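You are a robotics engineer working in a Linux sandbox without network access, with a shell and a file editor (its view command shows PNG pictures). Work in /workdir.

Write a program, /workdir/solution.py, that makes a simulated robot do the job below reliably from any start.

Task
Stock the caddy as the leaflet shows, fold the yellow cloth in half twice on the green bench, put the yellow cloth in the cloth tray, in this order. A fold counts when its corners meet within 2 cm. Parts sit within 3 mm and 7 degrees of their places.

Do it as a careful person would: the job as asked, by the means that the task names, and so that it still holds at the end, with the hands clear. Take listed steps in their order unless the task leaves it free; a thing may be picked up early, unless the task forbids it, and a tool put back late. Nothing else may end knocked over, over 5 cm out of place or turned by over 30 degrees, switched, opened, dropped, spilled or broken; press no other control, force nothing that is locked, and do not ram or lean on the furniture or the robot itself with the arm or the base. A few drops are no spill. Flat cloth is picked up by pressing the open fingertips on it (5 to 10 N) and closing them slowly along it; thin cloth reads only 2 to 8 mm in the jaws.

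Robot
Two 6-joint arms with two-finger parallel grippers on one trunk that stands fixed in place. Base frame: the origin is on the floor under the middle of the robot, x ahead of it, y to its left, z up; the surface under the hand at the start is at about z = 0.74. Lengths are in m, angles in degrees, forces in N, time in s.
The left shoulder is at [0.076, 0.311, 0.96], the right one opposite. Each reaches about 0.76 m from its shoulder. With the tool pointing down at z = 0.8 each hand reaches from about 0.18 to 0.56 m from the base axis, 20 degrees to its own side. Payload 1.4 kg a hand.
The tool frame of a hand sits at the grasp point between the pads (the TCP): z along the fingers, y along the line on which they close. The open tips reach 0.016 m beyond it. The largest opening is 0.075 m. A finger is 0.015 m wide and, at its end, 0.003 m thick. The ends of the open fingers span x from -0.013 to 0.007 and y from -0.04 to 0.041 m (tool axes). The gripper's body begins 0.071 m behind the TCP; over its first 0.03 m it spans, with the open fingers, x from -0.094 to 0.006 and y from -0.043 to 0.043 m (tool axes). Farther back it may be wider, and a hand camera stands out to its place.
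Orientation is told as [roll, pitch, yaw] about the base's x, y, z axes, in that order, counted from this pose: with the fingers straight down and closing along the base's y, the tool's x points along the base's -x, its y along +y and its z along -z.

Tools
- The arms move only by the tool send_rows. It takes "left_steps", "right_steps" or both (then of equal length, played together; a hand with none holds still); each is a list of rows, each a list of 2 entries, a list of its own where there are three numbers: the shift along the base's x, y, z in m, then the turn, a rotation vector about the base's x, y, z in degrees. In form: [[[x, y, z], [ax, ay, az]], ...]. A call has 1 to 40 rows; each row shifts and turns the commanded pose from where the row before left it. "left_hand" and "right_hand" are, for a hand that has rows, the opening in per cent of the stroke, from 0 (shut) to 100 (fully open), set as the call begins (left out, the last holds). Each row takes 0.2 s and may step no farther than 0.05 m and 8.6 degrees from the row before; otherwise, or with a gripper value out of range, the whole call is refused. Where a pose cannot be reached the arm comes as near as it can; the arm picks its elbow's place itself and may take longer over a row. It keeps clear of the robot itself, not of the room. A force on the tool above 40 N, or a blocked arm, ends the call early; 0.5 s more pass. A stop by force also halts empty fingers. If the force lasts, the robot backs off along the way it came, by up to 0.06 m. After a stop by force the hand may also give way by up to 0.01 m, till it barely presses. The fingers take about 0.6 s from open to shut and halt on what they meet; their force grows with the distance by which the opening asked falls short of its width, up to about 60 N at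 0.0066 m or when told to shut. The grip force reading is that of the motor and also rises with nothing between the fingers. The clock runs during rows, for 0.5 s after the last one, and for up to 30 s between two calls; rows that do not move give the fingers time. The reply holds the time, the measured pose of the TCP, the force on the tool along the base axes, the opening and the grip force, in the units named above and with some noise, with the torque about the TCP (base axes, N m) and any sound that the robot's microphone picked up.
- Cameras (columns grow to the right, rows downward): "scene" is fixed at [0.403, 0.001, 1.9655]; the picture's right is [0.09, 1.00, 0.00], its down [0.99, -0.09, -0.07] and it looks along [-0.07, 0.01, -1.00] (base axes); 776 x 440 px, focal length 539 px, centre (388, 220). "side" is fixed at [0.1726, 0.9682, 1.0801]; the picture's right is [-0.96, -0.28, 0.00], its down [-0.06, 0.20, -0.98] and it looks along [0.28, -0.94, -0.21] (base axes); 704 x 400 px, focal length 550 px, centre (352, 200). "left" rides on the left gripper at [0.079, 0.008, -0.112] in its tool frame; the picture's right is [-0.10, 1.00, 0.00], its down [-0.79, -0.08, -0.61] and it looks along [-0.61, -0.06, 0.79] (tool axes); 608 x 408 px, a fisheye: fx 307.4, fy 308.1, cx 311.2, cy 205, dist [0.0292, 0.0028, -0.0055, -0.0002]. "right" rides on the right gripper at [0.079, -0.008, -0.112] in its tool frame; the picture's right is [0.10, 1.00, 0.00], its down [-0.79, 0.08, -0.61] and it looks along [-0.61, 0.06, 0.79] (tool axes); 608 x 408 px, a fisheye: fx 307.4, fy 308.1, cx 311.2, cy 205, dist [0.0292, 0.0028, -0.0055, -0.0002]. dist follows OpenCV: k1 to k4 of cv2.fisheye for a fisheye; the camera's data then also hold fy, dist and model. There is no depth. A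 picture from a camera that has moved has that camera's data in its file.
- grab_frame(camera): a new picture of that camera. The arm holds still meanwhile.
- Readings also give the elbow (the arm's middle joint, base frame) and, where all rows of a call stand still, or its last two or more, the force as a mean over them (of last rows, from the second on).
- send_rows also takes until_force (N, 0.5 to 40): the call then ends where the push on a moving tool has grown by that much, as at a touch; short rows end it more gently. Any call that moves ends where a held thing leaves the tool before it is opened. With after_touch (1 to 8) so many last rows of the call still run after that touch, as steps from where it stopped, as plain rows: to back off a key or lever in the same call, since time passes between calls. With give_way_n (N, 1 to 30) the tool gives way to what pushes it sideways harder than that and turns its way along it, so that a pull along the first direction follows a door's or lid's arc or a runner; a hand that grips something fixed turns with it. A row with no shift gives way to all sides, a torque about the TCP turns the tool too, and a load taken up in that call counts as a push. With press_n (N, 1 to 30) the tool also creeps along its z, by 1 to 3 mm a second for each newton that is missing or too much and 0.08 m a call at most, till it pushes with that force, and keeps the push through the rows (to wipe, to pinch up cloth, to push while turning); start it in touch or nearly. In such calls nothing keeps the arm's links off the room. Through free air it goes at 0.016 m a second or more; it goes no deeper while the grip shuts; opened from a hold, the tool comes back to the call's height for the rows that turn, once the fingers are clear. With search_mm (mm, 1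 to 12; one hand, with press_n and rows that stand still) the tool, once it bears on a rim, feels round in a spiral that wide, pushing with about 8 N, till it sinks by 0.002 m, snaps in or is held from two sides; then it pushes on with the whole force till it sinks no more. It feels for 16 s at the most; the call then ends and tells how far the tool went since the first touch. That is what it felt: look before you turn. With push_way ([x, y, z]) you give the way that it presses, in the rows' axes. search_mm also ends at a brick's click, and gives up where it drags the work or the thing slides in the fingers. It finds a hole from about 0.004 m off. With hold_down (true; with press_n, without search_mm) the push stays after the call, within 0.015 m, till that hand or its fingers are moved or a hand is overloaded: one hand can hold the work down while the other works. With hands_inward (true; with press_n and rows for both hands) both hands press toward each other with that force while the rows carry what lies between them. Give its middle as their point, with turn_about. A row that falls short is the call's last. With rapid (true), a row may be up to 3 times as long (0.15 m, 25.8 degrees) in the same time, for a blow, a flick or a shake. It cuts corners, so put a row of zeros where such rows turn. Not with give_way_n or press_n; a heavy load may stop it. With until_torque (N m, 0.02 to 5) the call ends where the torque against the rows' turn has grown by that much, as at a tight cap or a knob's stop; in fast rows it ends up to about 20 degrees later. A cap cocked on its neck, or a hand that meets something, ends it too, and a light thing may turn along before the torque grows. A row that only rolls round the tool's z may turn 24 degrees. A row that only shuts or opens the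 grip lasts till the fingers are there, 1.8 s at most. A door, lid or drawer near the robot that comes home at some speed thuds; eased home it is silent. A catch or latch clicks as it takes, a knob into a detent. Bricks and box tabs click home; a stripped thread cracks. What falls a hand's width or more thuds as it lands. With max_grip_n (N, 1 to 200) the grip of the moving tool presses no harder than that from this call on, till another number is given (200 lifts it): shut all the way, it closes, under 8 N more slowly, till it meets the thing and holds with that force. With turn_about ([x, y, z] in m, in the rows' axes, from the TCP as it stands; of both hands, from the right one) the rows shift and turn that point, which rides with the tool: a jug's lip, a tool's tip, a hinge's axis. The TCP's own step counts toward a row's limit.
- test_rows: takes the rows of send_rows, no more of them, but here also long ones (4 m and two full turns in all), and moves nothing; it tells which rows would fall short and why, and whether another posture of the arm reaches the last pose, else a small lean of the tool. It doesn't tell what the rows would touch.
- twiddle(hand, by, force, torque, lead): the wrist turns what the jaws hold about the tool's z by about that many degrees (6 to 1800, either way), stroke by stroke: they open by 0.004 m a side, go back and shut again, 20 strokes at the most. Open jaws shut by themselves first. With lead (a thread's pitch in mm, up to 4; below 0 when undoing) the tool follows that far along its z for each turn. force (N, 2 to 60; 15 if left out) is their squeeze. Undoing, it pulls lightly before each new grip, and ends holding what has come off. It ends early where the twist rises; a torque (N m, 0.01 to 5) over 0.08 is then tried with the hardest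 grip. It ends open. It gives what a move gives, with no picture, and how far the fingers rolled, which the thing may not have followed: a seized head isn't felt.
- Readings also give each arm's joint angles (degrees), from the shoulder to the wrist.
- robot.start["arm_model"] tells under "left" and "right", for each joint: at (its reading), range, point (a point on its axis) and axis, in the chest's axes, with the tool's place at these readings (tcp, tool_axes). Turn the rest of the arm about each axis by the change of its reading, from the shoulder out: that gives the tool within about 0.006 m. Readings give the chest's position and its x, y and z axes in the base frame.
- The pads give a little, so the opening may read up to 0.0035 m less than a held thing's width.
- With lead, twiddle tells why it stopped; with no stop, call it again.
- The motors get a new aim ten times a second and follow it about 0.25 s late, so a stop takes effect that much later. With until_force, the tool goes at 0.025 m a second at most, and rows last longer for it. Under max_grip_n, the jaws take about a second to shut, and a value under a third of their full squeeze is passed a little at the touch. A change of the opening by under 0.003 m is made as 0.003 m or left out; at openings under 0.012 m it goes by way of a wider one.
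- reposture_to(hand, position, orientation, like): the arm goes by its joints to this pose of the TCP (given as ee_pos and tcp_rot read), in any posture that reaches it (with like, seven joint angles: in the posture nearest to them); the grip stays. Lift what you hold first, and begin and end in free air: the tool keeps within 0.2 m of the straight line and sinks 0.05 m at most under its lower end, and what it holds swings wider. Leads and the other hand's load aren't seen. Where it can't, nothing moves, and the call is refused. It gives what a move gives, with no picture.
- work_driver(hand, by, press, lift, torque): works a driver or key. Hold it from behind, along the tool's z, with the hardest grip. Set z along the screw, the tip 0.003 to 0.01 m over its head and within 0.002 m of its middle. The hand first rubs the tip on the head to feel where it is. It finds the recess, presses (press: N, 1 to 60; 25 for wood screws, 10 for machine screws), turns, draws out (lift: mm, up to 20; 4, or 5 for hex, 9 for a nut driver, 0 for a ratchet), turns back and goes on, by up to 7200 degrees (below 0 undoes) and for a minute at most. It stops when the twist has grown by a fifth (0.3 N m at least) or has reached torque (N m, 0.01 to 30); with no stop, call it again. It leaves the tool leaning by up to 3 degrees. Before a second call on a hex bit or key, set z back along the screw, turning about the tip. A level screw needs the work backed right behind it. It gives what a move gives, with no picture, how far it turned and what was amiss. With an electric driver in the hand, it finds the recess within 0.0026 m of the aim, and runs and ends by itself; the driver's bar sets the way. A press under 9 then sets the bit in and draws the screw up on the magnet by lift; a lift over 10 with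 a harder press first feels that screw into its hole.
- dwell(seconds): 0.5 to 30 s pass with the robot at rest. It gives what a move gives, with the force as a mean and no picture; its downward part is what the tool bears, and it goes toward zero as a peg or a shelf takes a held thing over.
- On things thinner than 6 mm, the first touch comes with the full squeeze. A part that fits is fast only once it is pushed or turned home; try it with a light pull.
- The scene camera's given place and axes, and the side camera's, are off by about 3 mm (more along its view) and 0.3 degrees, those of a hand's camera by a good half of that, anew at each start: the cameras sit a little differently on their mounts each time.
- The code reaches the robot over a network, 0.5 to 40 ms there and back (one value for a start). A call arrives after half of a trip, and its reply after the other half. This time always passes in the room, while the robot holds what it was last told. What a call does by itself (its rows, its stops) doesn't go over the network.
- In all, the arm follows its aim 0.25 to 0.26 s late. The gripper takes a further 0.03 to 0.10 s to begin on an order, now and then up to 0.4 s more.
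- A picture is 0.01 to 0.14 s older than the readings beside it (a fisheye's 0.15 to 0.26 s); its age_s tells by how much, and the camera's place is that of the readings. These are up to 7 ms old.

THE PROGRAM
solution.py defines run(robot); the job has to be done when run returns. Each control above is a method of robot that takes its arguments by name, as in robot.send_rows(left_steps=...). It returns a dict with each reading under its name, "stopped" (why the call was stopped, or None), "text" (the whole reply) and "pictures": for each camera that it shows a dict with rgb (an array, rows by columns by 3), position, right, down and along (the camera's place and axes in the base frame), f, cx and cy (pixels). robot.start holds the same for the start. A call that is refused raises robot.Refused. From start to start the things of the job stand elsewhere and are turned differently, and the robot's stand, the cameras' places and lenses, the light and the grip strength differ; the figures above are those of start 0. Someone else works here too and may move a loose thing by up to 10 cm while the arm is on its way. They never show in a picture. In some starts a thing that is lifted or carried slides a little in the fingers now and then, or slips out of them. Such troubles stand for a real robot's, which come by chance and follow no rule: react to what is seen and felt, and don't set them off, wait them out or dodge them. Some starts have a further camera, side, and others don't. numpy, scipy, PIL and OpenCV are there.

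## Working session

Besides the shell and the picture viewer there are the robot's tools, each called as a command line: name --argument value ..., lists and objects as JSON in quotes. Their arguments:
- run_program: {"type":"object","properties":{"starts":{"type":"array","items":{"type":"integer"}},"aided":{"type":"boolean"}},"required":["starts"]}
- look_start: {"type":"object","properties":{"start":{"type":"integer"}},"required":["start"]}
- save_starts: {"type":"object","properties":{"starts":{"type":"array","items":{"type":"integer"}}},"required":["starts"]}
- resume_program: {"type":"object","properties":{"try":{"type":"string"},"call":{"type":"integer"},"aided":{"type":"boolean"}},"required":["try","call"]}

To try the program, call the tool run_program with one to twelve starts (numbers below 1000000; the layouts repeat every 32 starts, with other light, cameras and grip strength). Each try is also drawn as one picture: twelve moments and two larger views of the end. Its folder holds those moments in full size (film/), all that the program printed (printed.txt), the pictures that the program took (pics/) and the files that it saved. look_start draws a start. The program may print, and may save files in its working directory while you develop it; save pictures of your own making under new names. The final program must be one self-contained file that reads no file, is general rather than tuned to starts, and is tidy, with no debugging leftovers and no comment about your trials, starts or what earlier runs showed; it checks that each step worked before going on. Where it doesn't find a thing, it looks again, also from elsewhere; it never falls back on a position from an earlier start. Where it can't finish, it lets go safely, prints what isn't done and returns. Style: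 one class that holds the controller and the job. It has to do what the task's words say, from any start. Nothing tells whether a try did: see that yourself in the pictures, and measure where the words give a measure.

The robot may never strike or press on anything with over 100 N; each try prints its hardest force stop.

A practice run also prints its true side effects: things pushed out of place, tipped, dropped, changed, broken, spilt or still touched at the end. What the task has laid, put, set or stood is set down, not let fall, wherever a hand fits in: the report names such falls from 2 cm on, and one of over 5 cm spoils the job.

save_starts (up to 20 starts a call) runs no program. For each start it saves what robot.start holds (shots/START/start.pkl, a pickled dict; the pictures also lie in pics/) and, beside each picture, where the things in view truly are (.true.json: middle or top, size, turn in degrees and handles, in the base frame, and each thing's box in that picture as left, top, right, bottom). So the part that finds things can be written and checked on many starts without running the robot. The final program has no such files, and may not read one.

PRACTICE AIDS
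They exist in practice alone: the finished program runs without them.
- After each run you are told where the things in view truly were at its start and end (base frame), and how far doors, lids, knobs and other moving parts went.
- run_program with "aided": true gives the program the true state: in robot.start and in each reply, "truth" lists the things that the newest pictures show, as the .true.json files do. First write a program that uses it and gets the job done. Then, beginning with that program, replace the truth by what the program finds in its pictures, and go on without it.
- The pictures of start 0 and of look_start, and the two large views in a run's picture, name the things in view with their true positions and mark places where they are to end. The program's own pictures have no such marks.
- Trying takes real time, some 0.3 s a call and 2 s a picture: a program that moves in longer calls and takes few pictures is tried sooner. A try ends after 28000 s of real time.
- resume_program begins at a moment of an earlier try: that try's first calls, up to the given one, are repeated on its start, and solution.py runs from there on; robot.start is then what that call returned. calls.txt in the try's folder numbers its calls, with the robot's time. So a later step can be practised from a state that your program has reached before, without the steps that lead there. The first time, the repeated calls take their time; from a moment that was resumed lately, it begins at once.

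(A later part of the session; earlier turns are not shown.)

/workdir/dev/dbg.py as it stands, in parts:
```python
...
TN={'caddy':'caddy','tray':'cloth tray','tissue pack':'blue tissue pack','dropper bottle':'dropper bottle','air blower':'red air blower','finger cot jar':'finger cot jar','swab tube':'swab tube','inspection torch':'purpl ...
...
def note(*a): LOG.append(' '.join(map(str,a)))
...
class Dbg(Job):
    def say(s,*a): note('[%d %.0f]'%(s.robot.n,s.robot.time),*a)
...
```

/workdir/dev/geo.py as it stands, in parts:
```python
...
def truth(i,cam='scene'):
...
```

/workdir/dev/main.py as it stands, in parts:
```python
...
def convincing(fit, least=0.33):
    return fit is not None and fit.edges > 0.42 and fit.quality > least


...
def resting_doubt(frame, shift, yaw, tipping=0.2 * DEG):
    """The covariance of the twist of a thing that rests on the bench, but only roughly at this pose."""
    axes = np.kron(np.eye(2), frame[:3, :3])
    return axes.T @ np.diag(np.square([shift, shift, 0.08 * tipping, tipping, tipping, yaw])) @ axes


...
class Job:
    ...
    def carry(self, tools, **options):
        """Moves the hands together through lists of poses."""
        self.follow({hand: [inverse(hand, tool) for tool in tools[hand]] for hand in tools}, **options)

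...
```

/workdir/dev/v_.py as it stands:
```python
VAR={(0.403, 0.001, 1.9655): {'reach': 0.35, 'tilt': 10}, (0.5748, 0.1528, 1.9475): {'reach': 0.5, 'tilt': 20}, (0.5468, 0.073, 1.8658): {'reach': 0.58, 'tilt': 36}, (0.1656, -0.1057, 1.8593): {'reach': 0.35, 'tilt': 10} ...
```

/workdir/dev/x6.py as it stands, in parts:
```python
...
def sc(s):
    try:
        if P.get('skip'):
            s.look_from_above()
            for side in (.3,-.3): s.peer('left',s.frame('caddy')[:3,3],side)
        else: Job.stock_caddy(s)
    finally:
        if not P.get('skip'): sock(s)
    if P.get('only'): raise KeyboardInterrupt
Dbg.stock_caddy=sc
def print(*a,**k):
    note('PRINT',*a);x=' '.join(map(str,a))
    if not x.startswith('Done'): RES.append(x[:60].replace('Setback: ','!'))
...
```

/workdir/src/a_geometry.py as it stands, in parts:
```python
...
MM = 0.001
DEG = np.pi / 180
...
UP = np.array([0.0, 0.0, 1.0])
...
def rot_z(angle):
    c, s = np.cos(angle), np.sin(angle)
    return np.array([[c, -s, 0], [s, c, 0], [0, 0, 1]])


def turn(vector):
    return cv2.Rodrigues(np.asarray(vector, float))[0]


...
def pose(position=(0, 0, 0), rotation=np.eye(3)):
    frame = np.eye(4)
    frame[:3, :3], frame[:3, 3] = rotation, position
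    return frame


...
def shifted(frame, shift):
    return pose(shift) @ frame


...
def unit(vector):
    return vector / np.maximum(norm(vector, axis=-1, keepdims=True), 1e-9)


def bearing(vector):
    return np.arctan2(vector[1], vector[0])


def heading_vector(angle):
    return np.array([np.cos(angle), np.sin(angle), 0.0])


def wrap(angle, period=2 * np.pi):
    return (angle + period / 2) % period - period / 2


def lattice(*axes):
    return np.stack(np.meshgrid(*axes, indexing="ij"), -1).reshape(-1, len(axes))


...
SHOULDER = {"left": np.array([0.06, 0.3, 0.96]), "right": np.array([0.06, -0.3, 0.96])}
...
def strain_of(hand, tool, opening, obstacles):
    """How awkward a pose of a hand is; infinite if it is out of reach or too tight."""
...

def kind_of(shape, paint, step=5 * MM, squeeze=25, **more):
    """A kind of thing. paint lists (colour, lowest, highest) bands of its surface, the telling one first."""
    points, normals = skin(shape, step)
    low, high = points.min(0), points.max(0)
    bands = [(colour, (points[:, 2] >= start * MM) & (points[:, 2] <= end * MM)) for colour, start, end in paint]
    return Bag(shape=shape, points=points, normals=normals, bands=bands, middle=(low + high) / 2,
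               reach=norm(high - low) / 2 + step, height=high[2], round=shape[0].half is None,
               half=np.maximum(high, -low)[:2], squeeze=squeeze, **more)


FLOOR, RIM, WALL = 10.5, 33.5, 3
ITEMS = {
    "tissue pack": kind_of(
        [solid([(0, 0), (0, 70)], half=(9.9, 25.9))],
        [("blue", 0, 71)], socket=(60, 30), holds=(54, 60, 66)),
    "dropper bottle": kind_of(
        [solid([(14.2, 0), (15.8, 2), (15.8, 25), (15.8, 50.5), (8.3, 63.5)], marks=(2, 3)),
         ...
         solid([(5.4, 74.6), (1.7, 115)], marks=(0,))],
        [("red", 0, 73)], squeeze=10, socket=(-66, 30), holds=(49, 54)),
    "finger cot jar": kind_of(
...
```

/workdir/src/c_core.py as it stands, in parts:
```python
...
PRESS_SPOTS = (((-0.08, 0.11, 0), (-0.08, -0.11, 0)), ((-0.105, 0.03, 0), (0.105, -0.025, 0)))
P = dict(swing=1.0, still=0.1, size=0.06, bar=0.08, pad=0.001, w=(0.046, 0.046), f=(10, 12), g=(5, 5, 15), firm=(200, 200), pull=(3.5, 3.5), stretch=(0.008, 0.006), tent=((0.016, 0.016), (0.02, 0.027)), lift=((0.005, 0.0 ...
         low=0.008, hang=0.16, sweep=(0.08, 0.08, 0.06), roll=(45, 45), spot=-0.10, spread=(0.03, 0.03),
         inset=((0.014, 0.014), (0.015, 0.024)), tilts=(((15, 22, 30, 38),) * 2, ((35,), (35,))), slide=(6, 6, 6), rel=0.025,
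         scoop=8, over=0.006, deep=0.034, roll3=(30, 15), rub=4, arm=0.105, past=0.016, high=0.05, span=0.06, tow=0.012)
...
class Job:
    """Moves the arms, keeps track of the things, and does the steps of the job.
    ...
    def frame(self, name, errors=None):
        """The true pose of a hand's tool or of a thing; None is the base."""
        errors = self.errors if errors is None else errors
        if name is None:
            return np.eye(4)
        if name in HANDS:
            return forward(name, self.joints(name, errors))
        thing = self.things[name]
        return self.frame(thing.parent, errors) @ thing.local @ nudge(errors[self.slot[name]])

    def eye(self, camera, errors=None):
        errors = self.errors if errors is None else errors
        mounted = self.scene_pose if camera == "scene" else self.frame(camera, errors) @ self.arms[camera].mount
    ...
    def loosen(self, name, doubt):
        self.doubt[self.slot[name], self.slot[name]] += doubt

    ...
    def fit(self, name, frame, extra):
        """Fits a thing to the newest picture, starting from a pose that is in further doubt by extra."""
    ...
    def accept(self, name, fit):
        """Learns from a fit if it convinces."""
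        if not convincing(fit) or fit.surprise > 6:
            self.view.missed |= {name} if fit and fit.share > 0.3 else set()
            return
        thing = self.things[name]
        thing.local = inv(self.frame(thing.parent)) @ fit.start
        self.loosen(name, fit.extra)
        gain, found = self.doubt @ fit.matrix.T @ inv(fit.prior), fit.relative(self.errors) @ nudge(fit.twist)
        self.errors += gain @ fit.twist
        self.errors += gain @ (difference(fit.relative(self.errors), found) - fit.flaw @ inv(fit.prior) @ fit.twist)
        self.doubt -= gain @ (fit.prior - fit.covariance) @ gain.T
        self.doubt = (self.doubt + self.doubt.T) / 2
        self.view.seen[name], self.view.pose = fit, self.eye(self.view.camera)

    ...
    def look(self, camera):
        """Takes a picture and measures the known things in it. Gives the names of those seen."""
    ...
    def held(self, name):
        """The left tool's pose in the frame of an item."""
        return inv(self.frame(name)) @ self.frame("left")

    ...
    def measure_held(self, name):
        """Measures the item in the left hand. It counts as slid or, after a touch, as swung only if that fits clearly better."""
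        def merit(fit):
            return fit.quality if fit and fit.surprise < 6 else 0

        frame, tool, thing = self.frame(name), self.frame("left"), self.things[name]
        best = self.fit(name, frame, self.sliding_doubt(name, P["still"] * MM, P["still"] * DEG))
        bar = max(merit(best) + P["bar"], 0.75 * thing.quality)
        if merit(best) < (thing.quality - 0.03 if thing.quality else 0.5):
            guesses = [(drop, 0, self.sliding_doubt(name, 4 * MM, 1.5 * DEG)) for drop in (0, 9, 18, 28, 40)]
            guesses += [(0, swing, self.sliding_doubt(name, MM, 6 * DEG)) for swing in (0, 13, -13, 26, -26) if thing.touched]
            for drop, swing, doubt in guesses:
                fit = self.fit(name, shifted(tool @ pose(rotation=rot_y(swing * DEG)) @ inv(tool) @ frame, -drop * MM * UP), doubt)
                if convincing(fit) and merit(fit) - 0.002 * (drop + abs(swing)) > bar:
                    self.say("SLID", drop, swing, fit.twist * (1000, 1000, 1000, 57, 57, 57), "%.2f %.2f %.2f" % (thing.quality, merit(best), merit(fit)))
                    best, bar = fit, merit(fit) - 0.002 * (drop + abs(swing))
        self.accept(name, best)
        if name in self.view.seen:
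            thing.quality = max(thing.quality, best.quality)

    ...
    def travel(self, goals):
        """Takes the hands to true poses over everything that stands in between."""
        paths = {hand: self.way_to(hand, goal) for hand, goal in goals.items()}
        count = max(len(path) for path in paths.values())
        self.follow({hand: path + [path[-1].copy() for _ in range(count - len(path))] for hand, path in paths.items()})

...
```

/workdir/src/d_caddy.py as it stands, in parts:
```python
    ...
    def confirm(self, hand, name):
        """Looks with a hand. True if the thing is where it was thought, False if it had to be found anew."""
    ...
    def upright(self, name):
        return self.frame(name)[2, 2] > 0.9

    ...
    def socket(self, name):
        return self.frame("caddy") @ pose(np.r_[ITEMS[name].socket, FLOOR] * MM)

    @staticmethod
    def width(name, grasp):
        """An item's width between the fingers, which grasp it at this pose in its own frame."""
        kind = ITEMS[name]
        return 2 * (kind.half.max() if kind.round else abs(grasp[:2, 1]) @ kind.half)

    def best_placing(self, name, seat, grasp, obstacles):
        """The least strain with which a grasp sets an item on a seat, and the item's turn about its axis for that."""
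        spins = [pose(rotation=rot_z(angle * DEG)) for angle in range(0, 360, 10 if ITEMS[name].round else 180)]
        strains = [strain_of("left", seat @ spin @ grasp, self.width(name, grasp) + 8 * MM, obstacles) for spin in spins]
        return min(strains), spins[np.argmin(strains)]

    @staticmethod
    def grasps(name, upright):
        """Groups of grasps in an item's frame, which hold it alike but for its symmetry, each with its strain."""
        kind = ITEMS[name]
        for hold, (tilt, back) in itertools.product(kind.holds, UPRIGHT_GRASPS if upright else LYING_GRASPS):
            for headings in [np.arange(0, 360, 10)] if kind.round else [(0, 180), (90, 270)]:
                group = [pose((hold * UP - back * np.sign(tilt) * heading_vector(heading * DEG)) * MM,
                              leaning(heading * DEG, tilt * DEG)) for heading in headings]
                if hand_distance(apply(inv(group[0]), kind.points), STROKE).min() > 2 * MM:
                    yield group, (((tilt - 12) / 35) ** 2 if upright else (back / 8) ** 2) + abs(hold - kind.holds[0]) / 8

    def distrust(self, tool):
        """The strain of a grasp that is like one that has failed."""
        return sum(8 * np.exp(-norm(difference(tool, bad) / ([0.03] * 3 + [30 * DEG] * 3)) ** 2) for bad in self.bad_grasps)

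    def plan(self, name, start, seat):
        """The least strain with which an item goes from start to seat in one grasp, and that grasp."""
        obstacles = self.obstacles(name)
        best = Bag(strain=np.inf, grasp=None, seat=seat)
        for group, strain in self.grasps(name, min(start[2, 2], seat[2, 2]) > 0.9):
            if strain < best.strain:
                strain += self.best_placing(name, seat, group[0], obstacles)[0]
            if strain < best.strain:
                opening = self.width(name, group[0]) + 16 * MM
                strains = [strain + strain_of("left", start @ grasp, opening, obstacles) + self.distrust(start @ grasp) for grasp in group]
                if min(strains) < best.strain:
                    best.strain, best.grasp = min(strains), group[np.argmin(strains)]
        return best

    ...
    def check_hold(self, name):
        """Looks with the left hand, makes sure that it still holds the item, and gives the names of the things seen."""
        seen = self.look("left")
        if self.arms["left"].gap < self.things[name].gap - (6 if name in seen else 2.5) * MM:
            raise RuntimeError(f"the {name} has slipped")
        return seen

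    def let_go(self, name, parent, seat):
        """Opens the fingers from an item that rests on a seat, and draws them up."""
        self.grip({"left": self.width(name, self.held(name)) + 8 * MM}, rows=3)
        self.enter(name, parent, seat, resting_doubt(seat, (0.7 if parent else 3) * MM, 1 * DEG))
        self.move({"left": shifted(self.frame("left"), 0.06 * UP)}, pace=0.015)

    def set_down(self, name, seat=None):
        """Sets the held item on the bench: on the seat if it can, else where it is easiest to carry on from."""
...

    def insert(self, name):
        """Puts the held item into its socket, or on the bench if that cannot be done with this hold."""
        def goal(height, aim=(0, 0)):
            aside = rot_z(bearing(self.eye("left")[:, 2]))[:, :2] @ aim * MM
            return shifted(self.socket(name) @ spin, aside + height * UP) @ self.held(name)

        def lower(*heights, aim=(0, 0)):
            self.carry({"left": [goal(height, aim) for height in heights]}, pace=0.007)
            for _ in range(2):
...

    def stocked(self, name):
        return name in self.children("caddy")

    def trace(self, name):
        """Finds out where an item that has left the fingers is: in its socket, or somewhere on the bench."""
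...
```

```bash
cd /workdir/src; cp d_caddy.py ../dev/d_caddy_39.txt; cp c_core.py ../dev/c_core_39.txt; python - <<'E'
import re
s=open('d_caddy.py').read()
a=s.index('    def insert(self, name):');b=s.index('    def stocked(self, name):')
s=s[:a]+'''    @staticmethod
    def entry(name, lean):
        """An item's poses in its socket's frame as it goes in with its top leaning: low edge first, to the wall, then upright."""
        toward = unit(lean) if ITEMS[name].round else np.sign(lean)
        edge = toward * np.r_[ITEMS[name].foot, 0]
        return [pose(edge + (RIM - FLOOR + height) * MM * UP - inset * MM * toward, turn(share * np.cross(UP, lean))) @ pose(-edge)
                for inset, height, share in P["entry"]]

    def leans(self, name, spin):
        """The ways to lean the held item into its socket, the easiest first."""
        kind, grasp, obstacles, options = ITEMS[name], spin @ self.held(name), self.obstacles(), []
        steepest = np.r_[np.arccos(kind.foot / (kind.foot + SOCKET_PLAY)), 0]
        ways = (grasp[:3, 1] * (1, 1, 0)) @ np.array([rot_z(k * np.pi / 4) for k in range(8)]) if kind.round else lattice((-1, 1), (-1, 1), [0])
        for share, way in itertools.product((P["lean"], 0.35), ways):
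            lean = share * steepest * way
            strain = max(strain_of("left", self.socket(name) @ step @ grasp, self.arms["left"].gap, obstacles) for step in self.entry(name, lean)[1:5:2])
            options += [(strain + 20 * (P["lean"] - share), lean)] if strain < np.inf else []
        return [lean for _, lean in sorted(options, key=lambda option: option[0])] or [1e-3 * ways[0]]

    def lower(self, name, steps, pace):
        """Takes the held item through poses in its socket's frame, and gives how high its foot then is above the floor."""
        self.carry({"left": [self.socket(name) @ step @ self.held(name) for step in steps]}, pace=pace)
        for _ in range(2):
            self.check_hold(name)
            if "caddy" not in self.view.missed:
                return self.frame(name)[2, 3] - self.socket(name)[2, 3]
            self.loosen("caddy", resting_doubt(self.frame("caddy"), 3 * MM, 1.5 * DEG, tipping=0))
        raise RuntimeError("the caddy has been moved")

    def thread(self, name, spin, lean):
        """Tries once to bring the held item's foot into its socket. If it stays outside, lifts it off the rim."""
        steps = [step @ spin for step in self.entry(name, lean)]
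        self.lower(name, steps[:1], 0.012)
        self.lower(name, steps[1:2], 0.008)
        self.things[name].touched = True
        if self.lower(name, steps[2:], P["pace"]) < (RIM - FLOOR - 6) * MM and name in self.view.seen:
            return True
        self.lower(name, [shifted(spin, (RIM - FLOOR + 15) * MM * UP)], 0.012)
        return False

    def insert(self, name):
        """Puts the held item into its socket, or on the bench if that cannot be done with this hold."""
        thing = self.things[name]
        thing.tries += 1
        for searched in (False, True):
            strain, spin = self.best_placing(name, self.socket(name), self.held(name), self.obstacles())
            if strain == np.inf or thing.tries > 3 or not thing.quality:
                return self.set_down(name)
            self.travel({"left": shifted(self.socket(name) @ spin, (RIM - FLOOR + 30) * MM * UP) @ self.held(name)})
            if "caddy" in self.check_hold(name) or searched or self.confirm("left", "caddy"):
                break
        for attempt in range(5):
            if strain_of("left", self.socket(name) @ spin @ self.held(name), self.arms["left"].gap, self.obstacles()) == np.inf:
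                return
            leans = self.leans(name, spin)
            if self.thread(name, spin, leans[attempt % len(leans)]):
                break
        else:
            thing.tries += 2
            raise RuntimeError(f"the {name} does not enter its socket")
        if not any(self.lower(name, [shifted(spin, -push * UP)], 0.007) < spare
                   for push, spare in ((0.002, 0.002), (0.005, 0.003), (0.008, 0.008))):
            raise RuntimeError(f"the {name} does not reach the bottom of its socket")
        self.let_go(name, "caddy", self.socket(name) @ spin)
        if name not in self.look("left") and name in self.view.missed:
            self.trace(name)

'''+s[b:]
open('d_caddy.py','w').write(s)
s=open('c_core.py').read()
s=re.sub(r"# Where an item's foot is aimed.*\nAIMS = .*\n","SOCKET_PLAY = 1.35 * MM\n",s)
s=s.replace('P = dict(swing=1.0,','P = dict(lean=0.6, pace=0.004, entry=((4.5, 18, 1), (4.5, 6, 1), (4, -2, 1), (-3, -4.5, 1), (-4, -7, 0.85), (-3.5, -10, 0.4), (-1.5, -13, 0)),\n         swing=1.0,')
s=s.replace('''        if not convincing(fit) or fit.surprise > 6:
            self.view.missed |= {name} if fit and fit.share > 0.3 else set()
            return
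        thing = self.things[name]
''','''        thing = self.things[name]
        if not convincing(fit, 0.2 if thing.parent == "left" else 0.33) or fit.surprise > 6:
            self.view.missed |= {name} if fit and fit.share > 0.3 else set()
            return
''')
s=s.replace("return fit.quality if fit and fit.surprise < 6 else 0","return (fit.edges + fit.quality) / 2 if fit and fit.surprise < 6 else 0")
s=s.replace("for swing in (0, 13, -13, 26, -26) if thing.touched]","for swing in (8, -8, 16, -16, 26, -26) if thing.touched]")
s=s.replace("if convincing(fit) and merit(fit) - 0.002","if convincing(fit, 0.2) and merit(fit) - 0.002")
s=s.replace("thing.quality = max(thing.quality, best.quality)","thing.quality = max(thing.quality, merit(best))")
s=s.replace("else 0.5):","else 0.58):")
open('c_core.py','w').write(s)
s=open('a_geometry.py').read()
s=s.replace("squeeze=25, **more","squeeze=45, **more").replace("squeeze=10, socket","squeeze=17, socket")
s=s.replace("half=np.maximum(high, -low)[:2], squeeze=squeeze, **more)","half=np.maximum(high, -low)[:2], foot=foot, squeeze=squeeze, **more)")
s=s.replace("    bands = [(colour, (points","    foot = shape[0].profile[:, 0].max() + (np.zeros(2) if shape[0].half is None else shape[0].half)\n    bands = [(colour, (points")
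open('a_geometry.py','w').write(s)
E
cd ../dev; cat > x8.py <<'E'
TR=[]
rng=np.random.default_rng(int(time.time()*1e6)%2**31)
def thr(s,name,spin,lean):
    g=spin@s.held(name)
    for b in P.get('trials',()):
        L=s.leans(name,spin);l=L[rng.integers(min(len(L),4 if ITEMS[name].round else 2))];a=rng.uniform(0,2*np.pi)
        s.bias=b*MM*heading_vector(a)
        try: r=Job.thread(s,name,spin,l)
        finally: s.bias=0*UP
        s.say('TRIAL',name[:3],int(r),b,'lean %.0f'%(norm(l)/DEG),'dir %.0f'%(wrap(bearing(l)-bearing(g[:3,1]))/DEG),'biasdir %.0f'%(wrap(a-bearing(l))/DEG),'reach %.2f'%norm((s.socket(name)[:3,3]-SHOULDER['left'])[:2]),'ttilt',s.robot.truth[TN[name]].get('tilt'),'n',len(L))
        TR.append(name[0]+'nY'[r])
        if r: s.lower(name,[shifted(spin,38*MM*UP)],.012)
    P['trials']=P['trials'] if 'trials' in P else ()
    keep,P['trials']=P['trials'],()
    r=Job.thread(s,name,spin,lean);s.say('TRIAL',name[:3],int(r),0,'lean %.0f'%(norm(lean)/DEG),'dir %.0f'%(wrap(bearing(lean)-bearing(g[:3,1]))/DEG),'biasdir 0','reach %.2f'%norm((s.socket(name)[:3,3]-SHOULDER['left'])[:2]),'ttilt',s.robot.truth[TN[name]].get('tilt'),'n 0')
    TR.append(name[0].upper()+'nY'[r])
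    P['keep']=keep or P.get('keep',())
    if r: P['trials']=P['keep']
    return r
Dbg.thread=thr
def sock(j,_s=sock):
    _s(j);RES.append(''.join(TR))
E
python - <<'E'
s=open('/workdir/dev/x6.py').read()
s=s.replace('''        if not P.get('skip'): sock(s)
    if P.get('only'): raise KeyboardInterrupt''','''        if not P.get('skip'): sock(s)
        if P.get('only'): note(traceback.format_exc());raise KeyboardInterrupt''')
open('/workdir/dev/x6.py','w').write(s)
E
cat > mk.py <<'E'
A=dict(only=1,trials=(2,))
V={k:A for k in(2,3,5,7,8,10,13,17,19,27,29,31)}
print(V)
E
python var.py "$(python mk.py)"; cd ../src; ./build.sh dbg.py x6.py x8.py v_.py; cd ../dev; cat fake.py | head -60
```

```text
# dry run with a fake robot: catches slips of the pen only
import sys,geo,numpy as np
exec(open('../solution.py').read())
class Fake:
    class Refused(Exception): pass
    def __init__(s,i):
        s.start=geo.load(i);s.T={h:read_tool(s.start,h) for h in HANDS};s.g=dict.fromkeys(HANDS,.075);s.t=0
        s.m={h:inv(s.T[h])@camera_pose(s.start['pictures'][h]) for h in HANDS};s.truth=[dict(v,name=k) for k,v in geo.truth(i).items()]
    def reply(s,**k):
        r=dict(stopped=None,text='',time=s.t,truth=s.truth,**k)
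        for h in HANDS:
            T=forward(h,inverse(h,s.T[h]));r[h+'_ee_pos']=T[:3,3];r[h+'_tcp_rot']=Rotation.from_matrix(T[:3,:3]@FINGERS_DOWN).as_euler('xyz',degrees=True);r[h+'_finger_gap']=s.g[h];r[h+'_ft_force']=[0,0,0];r[h+'_grip_force']=0
        return r
    def send_rows(s,**k):
        assert set(k)<={'left_steps','right_steps','left_hand','right_hand','max_grip_n','until_force','press_n','search_mm','push_way'},k
        assert len({len(k[h+'_steps']) for h in HANDS if h+'_steps' in k})==1
        for h in HANDS:
            for d,w in k.get(h+'_steps',[]):
                assert norm(d)<=.05 and norm(w)<=8.6,(d,w)
                s.T[h]=pose(s.T[h][:3,3]+d,turn(np.array(w)*DEG)@s.T[h][:3,:3])
            if h+'_hand' in k: assert 0<=k[h+'_hand']<=100;s.g[h]=max(getattr(s,'least',.004),k[h+'_hand']*.00075)
        s.t+=.5+.2*len(k.get('left_steps') or k['right_steps']);return s.reply()
    def reposture_to(s,hand,position,orientation): s.T[hand]=pose(position,Rotation.from_euler('xyz',orientation,degrees=True).as_matrix()@FINGERS_DOWN);return s.reply()
    def dwell(s,seconds): s.t+=seconds;return s.reply()
    def grab_frame(s,camera):
        p=dict(s.start['pictures'][camera])
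        if camera in HANDS:
            E=forward(camera,inverse(camera,s.T[camera]))@s.m[camera];p.update(position=E[:3,3],right=E[:3,0],down=E[:3,1],along=E[:3,2],rgb=p['rgb']*0+60)
        return s.reply(pictures={camera:p})
if __name__=='__main__':
    if 'Dbg' in globals():
        def sv(s):
            s.look_from_above();a,b=((.148,.148),(.148,.072),(.072,.072))[s.folds]
            f=pose((.44,-.03,TABLE),rot_z(s.cloth_yaw)) if s.ground==TABLE else pose(s.frame('tray')[:3,3],rot_z(s.cloth_yaw))
            if s.folds==2 and s.ground==TABLE and hasattr(s,'slid'): f=pose(s.slid[:3,3],rot_z(s.cloth_yaw))
            s.place_cloth(apply(f,[(-a,-b,0),(a,-b,0),(a,b,0),(-a,b,0)]),.01);return s.corners()
        Dbg.survey_cloth=sv
        def sl(s,p):
            Job.slide_cloth(s,p)
            if s.folds==2: s.slid=p.end
        Dbg.slide_cloth=sl
        room_map=lambda *a:(lambda p:(np.array([.395,.605])-abs(p[...,:2]-(.63,0))).min(-1))
        def lk(s,c):
            if c=='scene' and not s.things: return Job.look(s,c)
            if c=='scene' or s.view is None: s.take_picture(c)
            s.view.seen={n:Bag(quality=.8,edges=.8) for n in s.things}
            if c=='left':
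                for n in s.children("left"): s.loosen(n,s.sliding_doubt(n,MM,DEG));s.things[n].quality=.8
            return set(s.things)
        Dbg.look=lk;Dbg.sight_cloth=lambda s:set()
        def fd(s,n,*a,**k):
            t=s.robot.r.truth;t=[x for x in t if x['name']==TN[n]][0];m=t.get('centre',t.get('top'))
            if n in('caddy','tray') and Job.find(s,n): return True
            s.enter(n,None,pose((m[0],m[1],TABLE),rot_z(t.get('yaw',0)*DEG)),np.eye(6)*1e-6);return True
        Dbg.find=fd
        _pk=Dbg.pick
        def pk(s,n,g): s.robot.r.least=s.width(n,g);return _pk(s,n,g)
        Dbg.pick=pk
        _lg=Dbg.let_go
        def lg(s,*a): s.robot.r.least=.004;return _lg(s,*a)
```

```bash
cd /workdir/dev; timeout 500 python fake.py 29 2>&1 | tail -3 | cut -c1-400; grep -E "TRIAL|Traceback|Error" /tmp/log.txt | head -20
```

```text
SOCK tis 275 z-10 t0 dro 240 z-10 t0 air 304 z-10 t0 fin 310 z-10 t0 swa 162 z-10 t0 ins 249 z-10 t0 tYTYdYDYaYAYfYFYsYSYiYIY t228
[19 36] TRIAL tis 1 2 lean 20 dir 33 biasdir -98 reach 0.53 ttilt 0 n 6
[23 45] TRIAL tis 1 0 lean 20 dir 33 biasdir 0 reach 0.53 ttilt 0 n 0
[39 72] TRIAL dro 1 2 lean 14 dir 90 biasdir 145 reach 0.50 ttilt 0 n 11
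[43 80] TRIAL dro 1 0 lean 14 dir 45 biasdir 0 reach 0.50 ttilt 0 n 0
[59 108] TRIAL air 1 2 lean 12 dir 90 biasdir 119 reach 0.48 ttilt 0 n 14
[63 115] TRIAL air 1 0 lean 12 dir 45 biasdir 0 reach 0.48 ttilt 0 n 0
[79 145] TRIAL fin 1 2 lean 13 dir 45 biasdir 125 reach 0.48 ttilt 0 n 14
[83 152] TRIAL fin 1 0 lean 13 dir 45 biasdir 0 reach 0.48 ttilt 0 n 0
[99 178] TRIAL swa 1 2 lean 16 dir 90 biasdir -130 reach 0.45 ttilt 0 n 14
[103 186] TRIAL swa 1 0 lean 16 dir 45 biasdir 0 reach 0.45 ttilt 0 n 0
[119 212] TRIAL ins 1 2 lean 18 dir 0 biasdir 144 reach 0.42 ttilt 0 n 14
[123 220] TRIAL ins 1 0 lean 18 dir 45 biasdir 0 reach 0.42 ttilt 0 n 0
```

run_program --starts '[2,3,5,7,8,10,13,17,19,27,29,31]' --aided true

```text
start 2: the program ran to its end; ended at 309 s after 225 calls; force stops 0; side effects: none; picture: runs/041_start2/film.png
truly, at the start (base frame, m): caddy middle [0.548, 0.305, 0.757], turned -89.0 degrees; blue tissue pack middle [0.617, 0.46, 0.775], turned 7.0 degrees; red air blower middle [0.368, 0.268, 0.797], turned -15.0 degrees; dropper bottle middle [0.439, 0.423, 0.787], turned 166.0 degrees; purple inspection torch middle [0.349, 0.333, 0.775], turned 126.0 degrees; swab tube middle [0.441, 0.327, 0.779], turned 150.0 degrees; finger cot jar middle [0.318, 0.428, 0.77], turned 28.0 degrees; yellow cloth middle [0.444, 0.034, 0.742], its own corners [[0.302, 0.188, 0.741], [0.291, -0.108, 0.741], [0.587, -0.103, 0.741], [0.597, 0.163, 0.741]], 94% lying open; green bench top [0.63, 0.05, 0.74], turned 90.0 degrees; cloth tray top [0.417, -0.247, 0.744], turned 113.0 degrees; cloth tray middle [0.417, -0.247, 0.751], turned -67.0 degrees
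truly, at the end (base frame, m): caddy middle [0.548, 0.305, 0.757], turned -89.0 degrees; blue tissue pack middle [0.578, 0.246, 0.786], turned -89.0 degrees; red air blower middle [0.575, 0.371, 0.808], turned 57.0 degrees; dropper bottle middle [0.578, 0.306, 0.798], turned 137.0 degrees; purple inspection torch middle [0.513, 0.37, 0.786], turned 117.0 degrees; swab tube middle [0.514, 0.304, 0.79], turned 141.0 degrees; finger cot jar middle [0.515, 0.245, 0.781], turned -11.0 degrees; yellow cloth middle [0.444, 0.034, 0.742], its own corners [[0.302, 0.188, 0.741], [0.291, -0.108, 0.741], [0.587, -0.103, 0.741], [0.597, 0.163, 0.741]], 94% lying open; green bench top [0.63, 0.05, 0.74], turned 90.0 degrees; cloth tray top [0.417, -0.247, 0.744], turned 113.0 degrees; cloth tray middle [0.417, -0.247, 0.751], turned -67.0 degrees
SOCK ok tYTYaYAYdYDYfYFYiYIYsYSY t309

start 3: the program ran to its end; ended at 278 s after 202 calls; force stops 0; side effects: none; picture: runs/041_start3/film.png
truly, at the start (base frame, m): caddy middle [0.551, 0.327, 0.757], turned 92.0 degrees; blue tissue pack middle [0.369, 0.578, 0.775], turned -3.0 degrees; red air blower middle [0.496, 0.544, 0.797], turned -48.0 degrees; dropper bottle middle [0.377, 0.332, 0.787], turned 12.0 degrees; purple inspection torch middle [0.445, 0.308, 0.775], turned 104.0 degrees; swab tube middle [0.417, 0.39, 0.779], turned 87.0 degrees; finger cot jar middle [0.325, 0.434, 0.77], turned 38.0 degrees; yellow cloth middle [0.471, 0.031, 0.742], its own corners [[0.326, 0.181, 0.741], [0.321, -0.115, 0.741], [0.617, -0.104, 0.741], [0.622, 0.163, 0.741]], 95% lying open; green bench top [0.68, 0.05, 0.74], turned 90.0 degrees; cloth tray top [0.537, -0.242, 0.744], turned 102.0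 degrees; cloth tray middle [0.537, -0.242, 0.751], turned -78.0 degrees
truly, at the end (base frame, m): caddy middle [0.551, 0.327, 0.757], turned 92.0 degrees; blue tissue pack middle [0.519, 0.385, 0.786], turned -89.0 degrees; red air blower middle [0.524, 0.261, 0.808], turned -86.0 degrees; dropper bottle middle [0.521, 0.327, 0.798], turned 44.0 degrees; purple inspection torch middle [0.588, 0.264, 0.786], turned 76.0 degrees; swab tube middle [0.585, 0.329, 0.79], turned 58.0 degrees; finger cot jar middle [0.583, 0.388, 0.781], turned -31.0 degrees; yellow cloth middle [0.471, 0.031, 0.742], its own corners [[0.326, 0.181, 0.741], [0.321, -0.115, 0.741], [0.617, -0.104, 0.741], [0.622, 0.163, 0.741]], 95% lying open; green bench top [0.68, 0.05, 0.74], turned 90.0 degrees; cloth tray top [0.537, -0.242, 0.744], turned 102.0 degrees
SOCK ok tYTYaYAYdYDYfYFYiYIYsYSY t278

start 5: the program ran to its end; ended at 340 s after 219 calls; force stops 0; side effects: none; picture: runs/041_start5/film.png
truly, at the start (base frame, m): caddy middle [0.607, 0.167, 0.757], turned 38.0 degrees; blue tissue pack middle [0.38, 0.29, 0.775], turned 171.0 degrees; red air blower middle [0.424, 0.122, 0.797], turned -13.0 degrees; dropper bottle middle [0.349, 0.055, 0.787], turned -2.0 degrees; purple inspection torch middle [0.395, 0.201, 0.775], turned 65.0 degrees; swab tube middle [0.53, 0.014, 0.779], turned -175.0 degrees; finger cot jar middle [0.417, 0.363, 0.77], turned 143.0 degrees; yellow cloth middle [0.563, -0.16, 0.742], its own corners [[0.416, -0.012, 0.741], [0.416, -0.307, 0.741], [0.711, -0.292, 0.741], [0.712, -0.026, 0.741]], 94% lying open; green bench top [0.68, -0.15, 0.74], turned 90.0 degrees; cloth tray top [0.562, -0.51, 0.744], turned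 111.0 degrees
truly, at the end (base frame, m): caddy middle [0.607, 0.167, 0.757], turned 38.0 degrees; blue tissue pack middle [0.636, 0.227, 0.786], turned -142.0 degrees; red air blower middle [0.536, 0.149, 0.808], turned -15.0 degrees; dropper bottle middle [0.589, 0.19, 0.798], turned 37.0 degrees; purple inspection torch middle [0.576, 0.1, 0.786], turned 64.0 degrees; swab tube middle [0.627, 0.14, 0.79], turned -176.0 degrees; finger cot jar middle [0.676, 0.177, 0.781], turned 91.0 degrees; yellow cloth middle [0.563, -0.16, 0.742], its own corners [[0.416, -0.012, 0.741], [0.416, -0.307, 0.741], [0.711, -0.292, 0.741], [0.712, -0.026, 0.741]], 94% lying open; green bench top [0.68, -0.15, 0.74], turned 90.0 degrees; cloth tray top [0.562, -0.51, 0.744], turned 111.0 degrees; cloth tray middle [0.562, -0.51, 0.751], turned -69.0 degrees
truly, parts that move: white mailer right inner wall turns from 90 (shut) to 0 (open) degrees: 0 at the start, 0 to 0 on the way, 0 at the end
SOCK ok tYTYdYDYanAYfYFYsYSYiYIY t340

start 7: the program ran to its end; ended at 284 s after 206 calls; force stops 0; side effects: none; picture: runs/041_start7/film.png
truly, at the start (base frame, m): caddy middle [0.574, 0.314, 0.757], turned 98.0 degrees; blue tissue pack middle [0.458, 0.481, 0.775], turned 38.0 degrees; red air blower middle [0.371, 0.548, 0.797], turned 51.0 degrees; dropper bottle middle [0.38, 0.383, 0.787], turned 57.0 degrees; purple inspection torch middle [0.302, 0.396, 0.775], turned -173.0 degrees; swab tube middle [0.286, 0.45, 0.779], turned 27.0 degrees; finger cot jar middle [0.385, 0.454, 0.77], turned -137.0 degrees; yellow cloth middle [0.488, 0.025, 0.742], its own corners [[0.329, 0.161, 0.741], [0.353, -0.134, 0.741], [0.646, -0.095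, 0.741], [0.625, 0.171, 0.741]], 95% lying open; green bench top [0.63, 0.05, 0.74], turned 90.0 degrees; cloth tray top [0.421, -0.315, 0.744], turned 101.0 degrees; cloth tray middle [0.421, -0.315, 0.751], turned -79.0 degrees
truly, at the end (base frame, m): caddy middle [0.574, 0.314, 0.757], turned 98.0 degrees; blue tissue pack middle [0.536, 0.369, 0.786], turned 96.0 degrees; red air blower middle [0.552, 0.246, 0.808], turned 7.0 degrees; dropper bottle middle [0.545, 0.31, 0.798], turned 45.0 degrees; purple inspection torch middle [0.617, 0.254, 0.786], turned 125.0 degrees; swab tube middle [0.608, 0.318, 0.79], turned -46.0 degrees; finger cot jar middle [0.6, 0.378, 0.781], turned -170.0 degrees; yellow cloth middle [0.488, 0.025, 0.742], its own corners [[0.329, 0.161, 0.741], [0.353, -0.134, 0.741], [0.646, -0.095, 0.741], [0.625, 0.171, 0.741]], 95% lying open; green bench top [0.63, 0.05, 0.74], turned 90.0 degrees; cloth tray top [0.421, -0.315, 0.744], turned 101.0 degrees; caddy leaflet middle [0.797, 0.17, 0.873], turned -82.0 degrees; cloth tray middle [0.421, -0.315, 0.751], turned -79.0 degrees
SOCK ok aYAYdYDYtYTYiYIYsYSYfYFY t284

start 8: the program ran to its end; ended at 274 s after 206 calls; force stops 0; side effects: none; picture: runs/041_start8/film.png
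truly, at the start (base frame, m): caddy middle [0.455, 0.276, 0.757], turned 70.0 degrees; blue tissue pack middle [0.415, 0.441, 0.775], turned -5.0 degrees; red air blower middle [0.292, 0.154, 0.797], turned -24.0 degrees; dropper bottle middle [0.242, 0.404, 0.787], turned -74.0 degrees; purple inspection torch middle [0.251, 0.333, 0.775], turned 140.0 degrees; swab tube middle [0.225, 0.268, 0.779], turned -17.0 degrees; finger cot jar middle [0.218, 0.076, 0.77], turned -155.0 degrees; yellow cloth middle [0.395, -0.133, 0.742], its own corners [[0.248, 0.016, 0.741], [0.247, -0.28, 0.741], [0.542, -0.266, 0.741], [0.544, 0.001, 0.741]], 95% lying open; green bench top [0.58, -0.1, 0.74], turned 90.0 degrees; cloth tray top [0.405, -0.456, 0.744], turned 105.0 degrees; cloth tray middle [0.405, -0.456, 0.751], turned -75.0 degrees
truly, at the end (base frame, m): caddy middle [0.455, 0.276, 0.757], turned 70.0 degrees; blue tissue pack middle [0.448, 0.342, 0.786], turned -111.0 degrees; red air blower middle [0.405, 0.226, 0.808], turned 6.0 degrees; dropper bottle middle [0.427, 0.286, 0.798], turned -165.0 degrees; purple inspection torch middle [0.466, 0.204, 0.786], turned 70.0 degrees; swab tube middle [0.488, 0.265, 0.79], turned 64.0 degrees; finger cot jar middle [0.507, 0.321, 0.781], turned -45.0 degrees; yellow cloth middle [0.395, -0.133, 0.742], its own corners [[0.248, 0.016, 0.741], [0.247, -0.28, 0.741], [0.542, -0.266, 0.741], [0.544, 0.001, 0.741]], 95% lying open; green bench top [0.58, -0.1, 0.74], turned 90.0 degrees; cloth tray top [0.405, -0.456, 0.744], turned 105.0 degrees; cloth tray middle [0.405, -0.456, 0.751], turned -75.0 degrees; caddy leaflet middle [0.79, 0.124, 0.873], turned -97.0 degrees
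SOCK ok tYTYdYDYaYAYfYFYsYSYiYIY t274

start 10: the program ran to its end; ended at 316 s after 231 calls; force stops 0; side effects: none; picture: runs/041_start10/film.png
truly, at the start (base frame, m): caddy middle [0.67, 0.238, 0.757], turned 75.0 degrees; blue tissue pack middle [0.498, 0.405, 0.775], turned -140.0 degrees; red air blower middle [0.507, 0.227, 0.797], turned 137.0 degrees; dropper bottle middle [0.409, 0.38, 0.787], turned 135.0 degrees; purple inspection torch middle [0.526, 0.155, 0.775], turned -29.0 degrees; swab tube middle [0.462, 0.164, 0.779], turned -123.0 degrees; finger cot jar middle [0.405, 0.234, 0.77], turned 8.0 degrees; yellow cloth middle [0.601, -0.083, 0.742], its own corners [[0.459, 0.07, 0.741], [0.449, -0.226, 0.741], [0.744, -0.221, 0.741], [0.754, 0.046, 0.741]], 94% lying open; green bench top [0.73, -0.05, 0.74], turned 90.0 degrees; cloth tray top [0.573, -0.418, 0.744], turned 97.0 degrees
truly, at the end (base frame, m): caddy middle [0.67, 0.238, 0.757], turned 75.0 degrees; blue tissue pack middle [0.657, 0.304, 0.786], turned -106.0 degrees; red air blower middle [0.624, 0.182, 0.808], turned 161.0 degrees; dropper bottle middle [0.642, 0.245, 0.798], turned 109.0 degrees; purple inspection torch middle [0.685, 0.166, 0.786], turned -24.0 degrees; swab tube middle [0.703, 0.229, 0.79], turned -129.0 degrees; finger cot jar middle [0.718, 0.288, 0.781], turned 12.0 degrees; yellow cloth middle [0.601, -0.083, 0.742], its own corners [[0.459, 0.07, 0.741], [0.449, -0.226, 0.741], [0.744, -0.221, 0.741], [0.754, 0.046, 0.741]], 94% lying open; green bench top [0.73, -0.05, 0.74], turned 90.0 degrees; cloth tray top [0.573, -0.418, 0.744], turned 97.0 degrees; cloth tray middle [0.573, -0.418, 0.751], turned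 -83.0 degrees
SOCK ok tYTYdYDYaYAYfYFYsnSYiYIY t316

start 13: the program ran to its end; ended at 287 s after 219 calls; force stops 0; side effects: none; picture: runs/041_start13/film.png
truly, at the start (base frame, m): caddy middle [0.528, 0.235, 0.757], turned -67.0 degrees; blue tissue pack middle [0.283, 0.237, 0.775], turned 116.0 degrees; red air blower middle [0.359, 0.18, 0.797], turned -145.0 degrees; dropper bottle middle [0.426, 0.061, 0.787], turned -177.0 degrees; purple inspection torch middle [0.368, 0.246, 0.775], turned 26.0 degrees; swab tube middle [0.36, 0.072, 0.779], turned 149.0 degrees; finger cot jar middle [0.223, -0.042, 0.77], turned 82.0 degrees; yellow cloth middle [0.441, -0.143, 0.742], its own corners [[0.293, 0.005, 0.741], [0.294, -0.291, 0.741], [0.589, -0.275, 0.741], [0.589, -0.008, 0.741]], 96% lying open; green bench top [0.58, -0.15, 0.74], turned 90.0 degrees; cloth tray top [0.372, -0.493, 0.744], turned 74.0 degrees; cloth tray middle [0.372, -0.493, 0.751], turned -106.0 degrees
truly, at the end (base frame, m): caddy middle [0.528, 0.235, 0.757], turned -67.0 degrees; blue tissue pack middle [0.578, 0.191, 0.786], turned 113.0 degrees; red air blower middle [0.529, 0.307, 0.808], turned -82.0 degrees; dropper bottle middle [0.556, 0.247, 0.798], turned -144.0 degrees; purple inspection torch middle [0.472, 0.282, 0.786], turned 50.0 degrees; swab tube middle [0.496, 0.222, 0.79], turned -158.0 degrees; finger cot jar middle [0.521, 0.167, 0.781], turned -174.0 degrees; yellow cloth middle [0.441, -0.143, 0.742], its own corners [[0.293, 0.005, 0.741], [0.294, -0.291, 0.741], [0.589, -0.275, 0.741], [0.589, -0.008, 0.741]], 96% lying open; green bench top [0.58, -0.15, 0.74], turned 90.0 degrees; cloth tray top [0.372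, -0.493, 0.744], turned 74.0 degrees; cloth tray middle [0.372, -0.493, 0.751], turned -106.0 degrees; red grating case middle [0.35, 0.81, 0.749], turned -98.0 degrees
!a pose is out of reach. SOCK ok tYTYdYDYaYAYfYFYsYSYiYIY t287

start 17: the program ran to its end; ended at 319 s after 237 calls; force stops 0; side effects: none; picture: runs/041_start17/film.png
truly, at the start (base frame, m): caddy middle [0.53, 0.139, 0.757], turned -10.0 degrees; blue tissue pack middle [0.29, 0.123, 0.775], turned -154.0 degrees; red air blower middle [0.327, 0.199, 0.797], turned -38.0 degrees; dropper bottle middle [0.348, 0.101, 0.787], turned -104.0 degrees; purple inspection torch middle [0.36, 0.414, 0.775], turned -158.0 degrees; swab tube middle [0.427, 0.301, 0.779], turned 116.0 degrees; finger cot jar middle [0.415, 0.452, 0.77], turned -90.0 degrees; yellow cloth middle [0.446, -0.147, 0.744], its own corners [[0.294, -0.004, 0.741], [0.312, -0.3, 0.743], [0.597, -0.263, 0.766], [0.59, -0.007, 0.741]], 91% lying open; green bench top [0.63, -0.1, 0.74], turned 90.0 degrees; cloth tray top [0.473, -0.38, 0.744], turned 95.0 degrees
truly, at the end (base frame, m): caddy middle [0.53, 0.139, 0.757], turned -10.0 degrees; blue tissue pack middle [0.594, 0.158, 0.786], turned 170.0 degrees; red air blower middle [0.47, 0.181, 0.808], turned -28.0 degrees; dropper bottle middle [0.535, 0.168, 0.798], turned -74.0 degrees; purple inspection torch middle [0.46, 0.117, 0.786], turned 172.0 degrees; swab tube middle [0.525, 0.106, 0.79], turned 106.0 degrees; finger cot jar middle [0.583, 0.096, 0.781], turned -169.0 degrees; yellow cloth middle [0.446, -0.147, 0.744], its own corners [[0.294, -0.004, 0.741], [0.312, -0.3, 0.743], [0.597, -0.263, 0.766], [0.59, -0.007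, 0.741]], 91% lying open; green bench top [0.63, -0.1, 0.74], turned 90.0 degrees; cloth tray top [0.473, -0.38, 0.744], turned 95.0 degrees; caddy leaflet middle [0.829, 0.072, 0.873], turned -97.0 degrees; cloth tray middle [0.473, -0.38, 0.751], turned -85.0 degrees
SOCK ok tYTYdYDYaYAYfYFYsYSnSYiYIY t319

start 19: the program ran to its end; ended at 408 s after 296 calls; force stops 0; side effects: none; picture: runs/041_start19/film.png
truly, at the start (base frame, m): caddy middle [0.698, 0.357, 0.757], turned -88.0 degrees; blue tissue pack middle [0.523, 0.41, 0.775], turned -113.0 degrees; red air blower middle [0.421, 0.367, 0.797], turned 42.0 degrees; dropper bottle middle [0.451, 0.275, 0.787], turned -1.0 degrees; purple inspection torch middle [0.411, 0.49, 0.775], turned 164.0 degrees; swab tube middle [0.499, 0.317, 0.779], turned 59.0 degrees; finger cot jar middle [0.585, 0.281, 0.77], turned 53.0 degrees; yellow cloth middle [0.593, 0.027, 0.742], its own corners [[0.424, 0.15, 0.741], [0.471, -0.142, 0.741], [0.76, -0.081, 0.741], [0.718, 0.183, 0.741]], 95% lying open; green bench top [0.73, 0.05, 0.74], turned 90.0 degrees; cloth tray top [0.532, -0.316, 0.744], turned 75.0 degrees
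truly, at the end (base frame, m): caddy middle [0.698, 0.357, 0.757], turned -88.0 degrees; blue tissue pack middle [0.73, 0.299, 0.786], turned -89.0 degrees; red air blower middle [0.726, 0.422, 0.808], turned 40.0 degrees; dropper bottle middle [0.728, 0.358, 0.798], turned -6.0 degrees; purple inspection torch middle [0.661, 0.42, 0.786], turned 146.0 degrees; swab tube middle [0.665, 0.355, 0.79], turned 62.0 degrees; finger cot jar middle [0.666, 0.295, 0.781], turned 56.0 degrees; yellow cloth middle [0.593, 0.027, 0.742], its own corners [[0.424, 0.15, 0.741], [0.471, -0.142, 0.741], [0.76, -0.081, 0.741], [0.718, 0.183, 0.741]], 95% lying open; green bench top [0.73, 0.05, 0.74], turned 90.0 degrees; cloth tray top [0.532, -0.316, 0.744], turned 75.0 degrees; cloth tray middle [0.532, -0.316, 0.751], turned -105.0 degrees
!the caddy has been moved. !stopped in row 4 (left hand): the held thing left t !the caddy has been moved. SOCK ok anAYtnTYdYDYiYIYsYSnSnSYfYFY t408

start 27: the program ran to its end; ended at 281 s after 209 calls; force stops 0; side effects: none; picture: runs/041_start27/film.png
truly, at the start (base frame, m): caddy middle [0.515, 0.069, 0.757], turned 174.0 degrees; blue tissue pack middle [0.299, 0.177, 0.775], turned 112.0 degrees; red air blower middle [0.275, 0.237, 0.797], turned -85.0 degrees; dropper bottle middle [0.322, 0.362, 0.787], turned 124.0 degrees; purple inspection torch middle [0.392, 0.198, 0.775], turned -83.0 degrees; swab tube middle [0.342, 0.073, 0.779], turned 166.0 degrees; finger cot jar middle [0.28, 0.097, 0.77], turned 79.0 degrees; yellow cloth middle [0.41, -0.15, 0.742], its own corners [[0.263, -0.001, 0.741], [0.262, -0.297, 0.741], [0.557, -0.282, 0.741], [0.559, -0.016, 0.741]], 96% lying open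; green bench top [0.58, -0.15, 0.74], turned 90.0 degrees; cloth tray top [0.423, -0.488, 0.744], turned 123.0 degrees; cloth tray middle [0.423, -0.488, 0.751], turned -57.0 degrees
truly, at the end (base frame, m): caddy middle [0.515, 0.069, 0.757], turned 174.0 degrees; blue tissue pack middle [0.453, 0.045, 0.786], turned 174.0 degrees; red air blower middle [0.577, 0.033, 0.808], turned -40.0 degrees; dropper bottle middle [0.511, 0.039, 0.798], turned 79.0 degrees; purple inspection torch middle [0.582, 0.096, 0.786], turned -90.0 degrees; swab tube middle [0.518, 0.102, 0.79], turned 180.0 degrees; finger cot jar middle [0.457, 0.109, 0.781], turned 52.0 degrees; yellow cloth middle [0.41, -0.15, 0.742], its own corners [[0.263, -0.001, 0.741], [0.262, -0.297, 0.741], [0.557, -0.282, 0.741], [0.559, -0.016, 0.741]], 96% lying open; green bench top [0.58, -0.15, 0.74], turned 90.0 degrees; cloth tray top [0.423, -0.488, 0.744], turned 123.0 degrees; cloth tray middle [0.423, -0.488, 0.751], turned -57.0 degrees; red grating case middle [0.35, 0.81, 0.749], turned -98.0 degrees
SOCK ok aYAYdYDYtYTYiYIYsYSYfYFY t280

start 29: the program ran to its end; ended at 266 s after 204 calls; force stops 0; side effects: none; picture: runs/041_start29/film.png
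truly, at the start (base frame, m): caddy middle [0.534, 0.373, 0.757], turned -53.0 degrees; blue tissue pack middle [0.345, 0.459, 0.775], turned 62.0 degrees; red air blower middle [0.509, 0.14, 0.797], turned 52.0 degrees; dropper bottle middle [0.343, 0.284, 0.787], turned 119.0 degrees; purple inspection torch middle [0.33, 0.197, 0.775], turned -144.0 degrees; swab tube middle [0.423, 0.214, 0.779], turned 150.0 degrees; finger cot jar middle [0.249, 0.204, 0.77], turned 116.0 degrees; yellow cloth middle [0.425, -0.063, 0.742], its own corners [[0.256, 0.06, 0.741], [0.303, -0.232, 0.741], [0.592, -0.171, 0.741], [0.551, 0.093, 0.741]], 95% lying open; green bench top [0.63, -0.05, 0.74], turned 90.0 degrees; cloth tray top [0.536, -0.376, 0.744], turned 111.0 degrees; red grating case middle [0.4, 0.91, 0.749], turned -98.0 degrees
truly, at the end (base frame, m): caddy middle [0.534, 0.373, 0.757], turned -53.0 degrees; blue tissue pack middle [0.595, 0.342, 0.786], turned 126.0 degrees; red air blower middle [0.52, 0.443, 0.808], turned 89.0 degrees; dropper bottle middle [0.558, 0.391, 0.798], turned 146.0 degrees; purple inspection torch middle [0.468, 0.405, 0.786], turned -67.0 degrees; swab tube middle [0.508, 0.353, 0.79], turned -174.0 degrees; finger cot jar middle [0.544, 0.305, 0.781], turned -138.0 degrees; yellow cloth middle [0.425, -0.063, 0.742], its own corners [[0.256, 0.06, 0.741], [0.303, -0.232, 0.741], [0.592, -0.171, 0.741], [0.551, 0.093, 0.741]], 95% lying open; green bench top [0.63, -0.05, 0.74], turned 90.0 degrees; cloth tray top [0.536, -0.376, 0.744], turned 111.0 degrees; cloth tray middle [0.536, -0.376, 0.751], turned -69.0 degrees
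SOCK ok tYTYdYDYaYAYfYFYsYSYiYIY t266

start 31: the program ran to its end; ended at 281 s after 206 calls; force stops 0; side effects: none; picture: runs/041_start31/film.png
truly, at the start (base frame, m): caddy middle [0.521, 0.476, 0.757], turned 111.0 degrees; blue tissue pack middle [0.294, 0.239, 0.775], turned 3.0 degrees; red air blower middle [0.241, 0.328, 0.797], turned 160.0 degrees; dropper bottle middle [0.38, 0.423, 0.787], turned 126.0 degrees; purple inspection torch middle [0.445, 0.293, 0.775], turned -56.0 degrees; swab tube middle [0.469, 0.209, 0.779], turned -134.0 degrees; finger cot jar middle [0.247, 0.451, 0.77], turned -68.0 degrees; yellow cloth middle [0.388, 0.057, 0.742], its own corners [[0.224, 0.185, 0.741], [0.261, -0.108, 0.741], [0.551, -0.055, 0.741], [0.513, 0.207, 0.741]], 94% lying open; green bench top [0.58, 0.05, 0.74], turned 90.0 degrees; cloth tray top [0.358, -0.251, 0.744], turned 117.0 degrees; cloth tray middle [0.358, -0.251, 0.751], turned -63.0 degrees
truly, at the end (base frame, m): caddy middle [0.521, 0.476, 0.757], turned 111.0 degrees; blue tissue pack middle [0.472, 0.52, 0.786], turned 111.0 degrees; red air blower middle [0.517, 0.405, 0.808], turned 102.0 degrees; dropper bottle middle [0.493, 0.464, 0.798], turned 137.0 degrees; purple inspection torch middle [0.576, 0.427, 0.786], turned -64.0 degrees; swab tube middle [0.553, 0.488, 0.79], turned -123.0 degrees; finger cot jar middle [0.53, 0.543, 0.781], turned -157.0 degrees; yellow cloth middle [0.388, 0.057, 0.742], its own corners [[0.224, 0.185, 0.741], [0.261, -0.108, 0.741], [0.551, -0.055, 0.741], [0.515, 0.207, 0.741]], 94% lying open; green bench top [0.58, 0.05, 0.74], turned 90.0 degrees; cloth tray top [0.358, -0.251, 0.744], turned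 117.0 degrees; cloth tray middle [0.358, -0.251, 0.751], turned -63.0 degrees
SOCK ok aYAYtYTYdYDYiYIYfYFYsYSY t281
```

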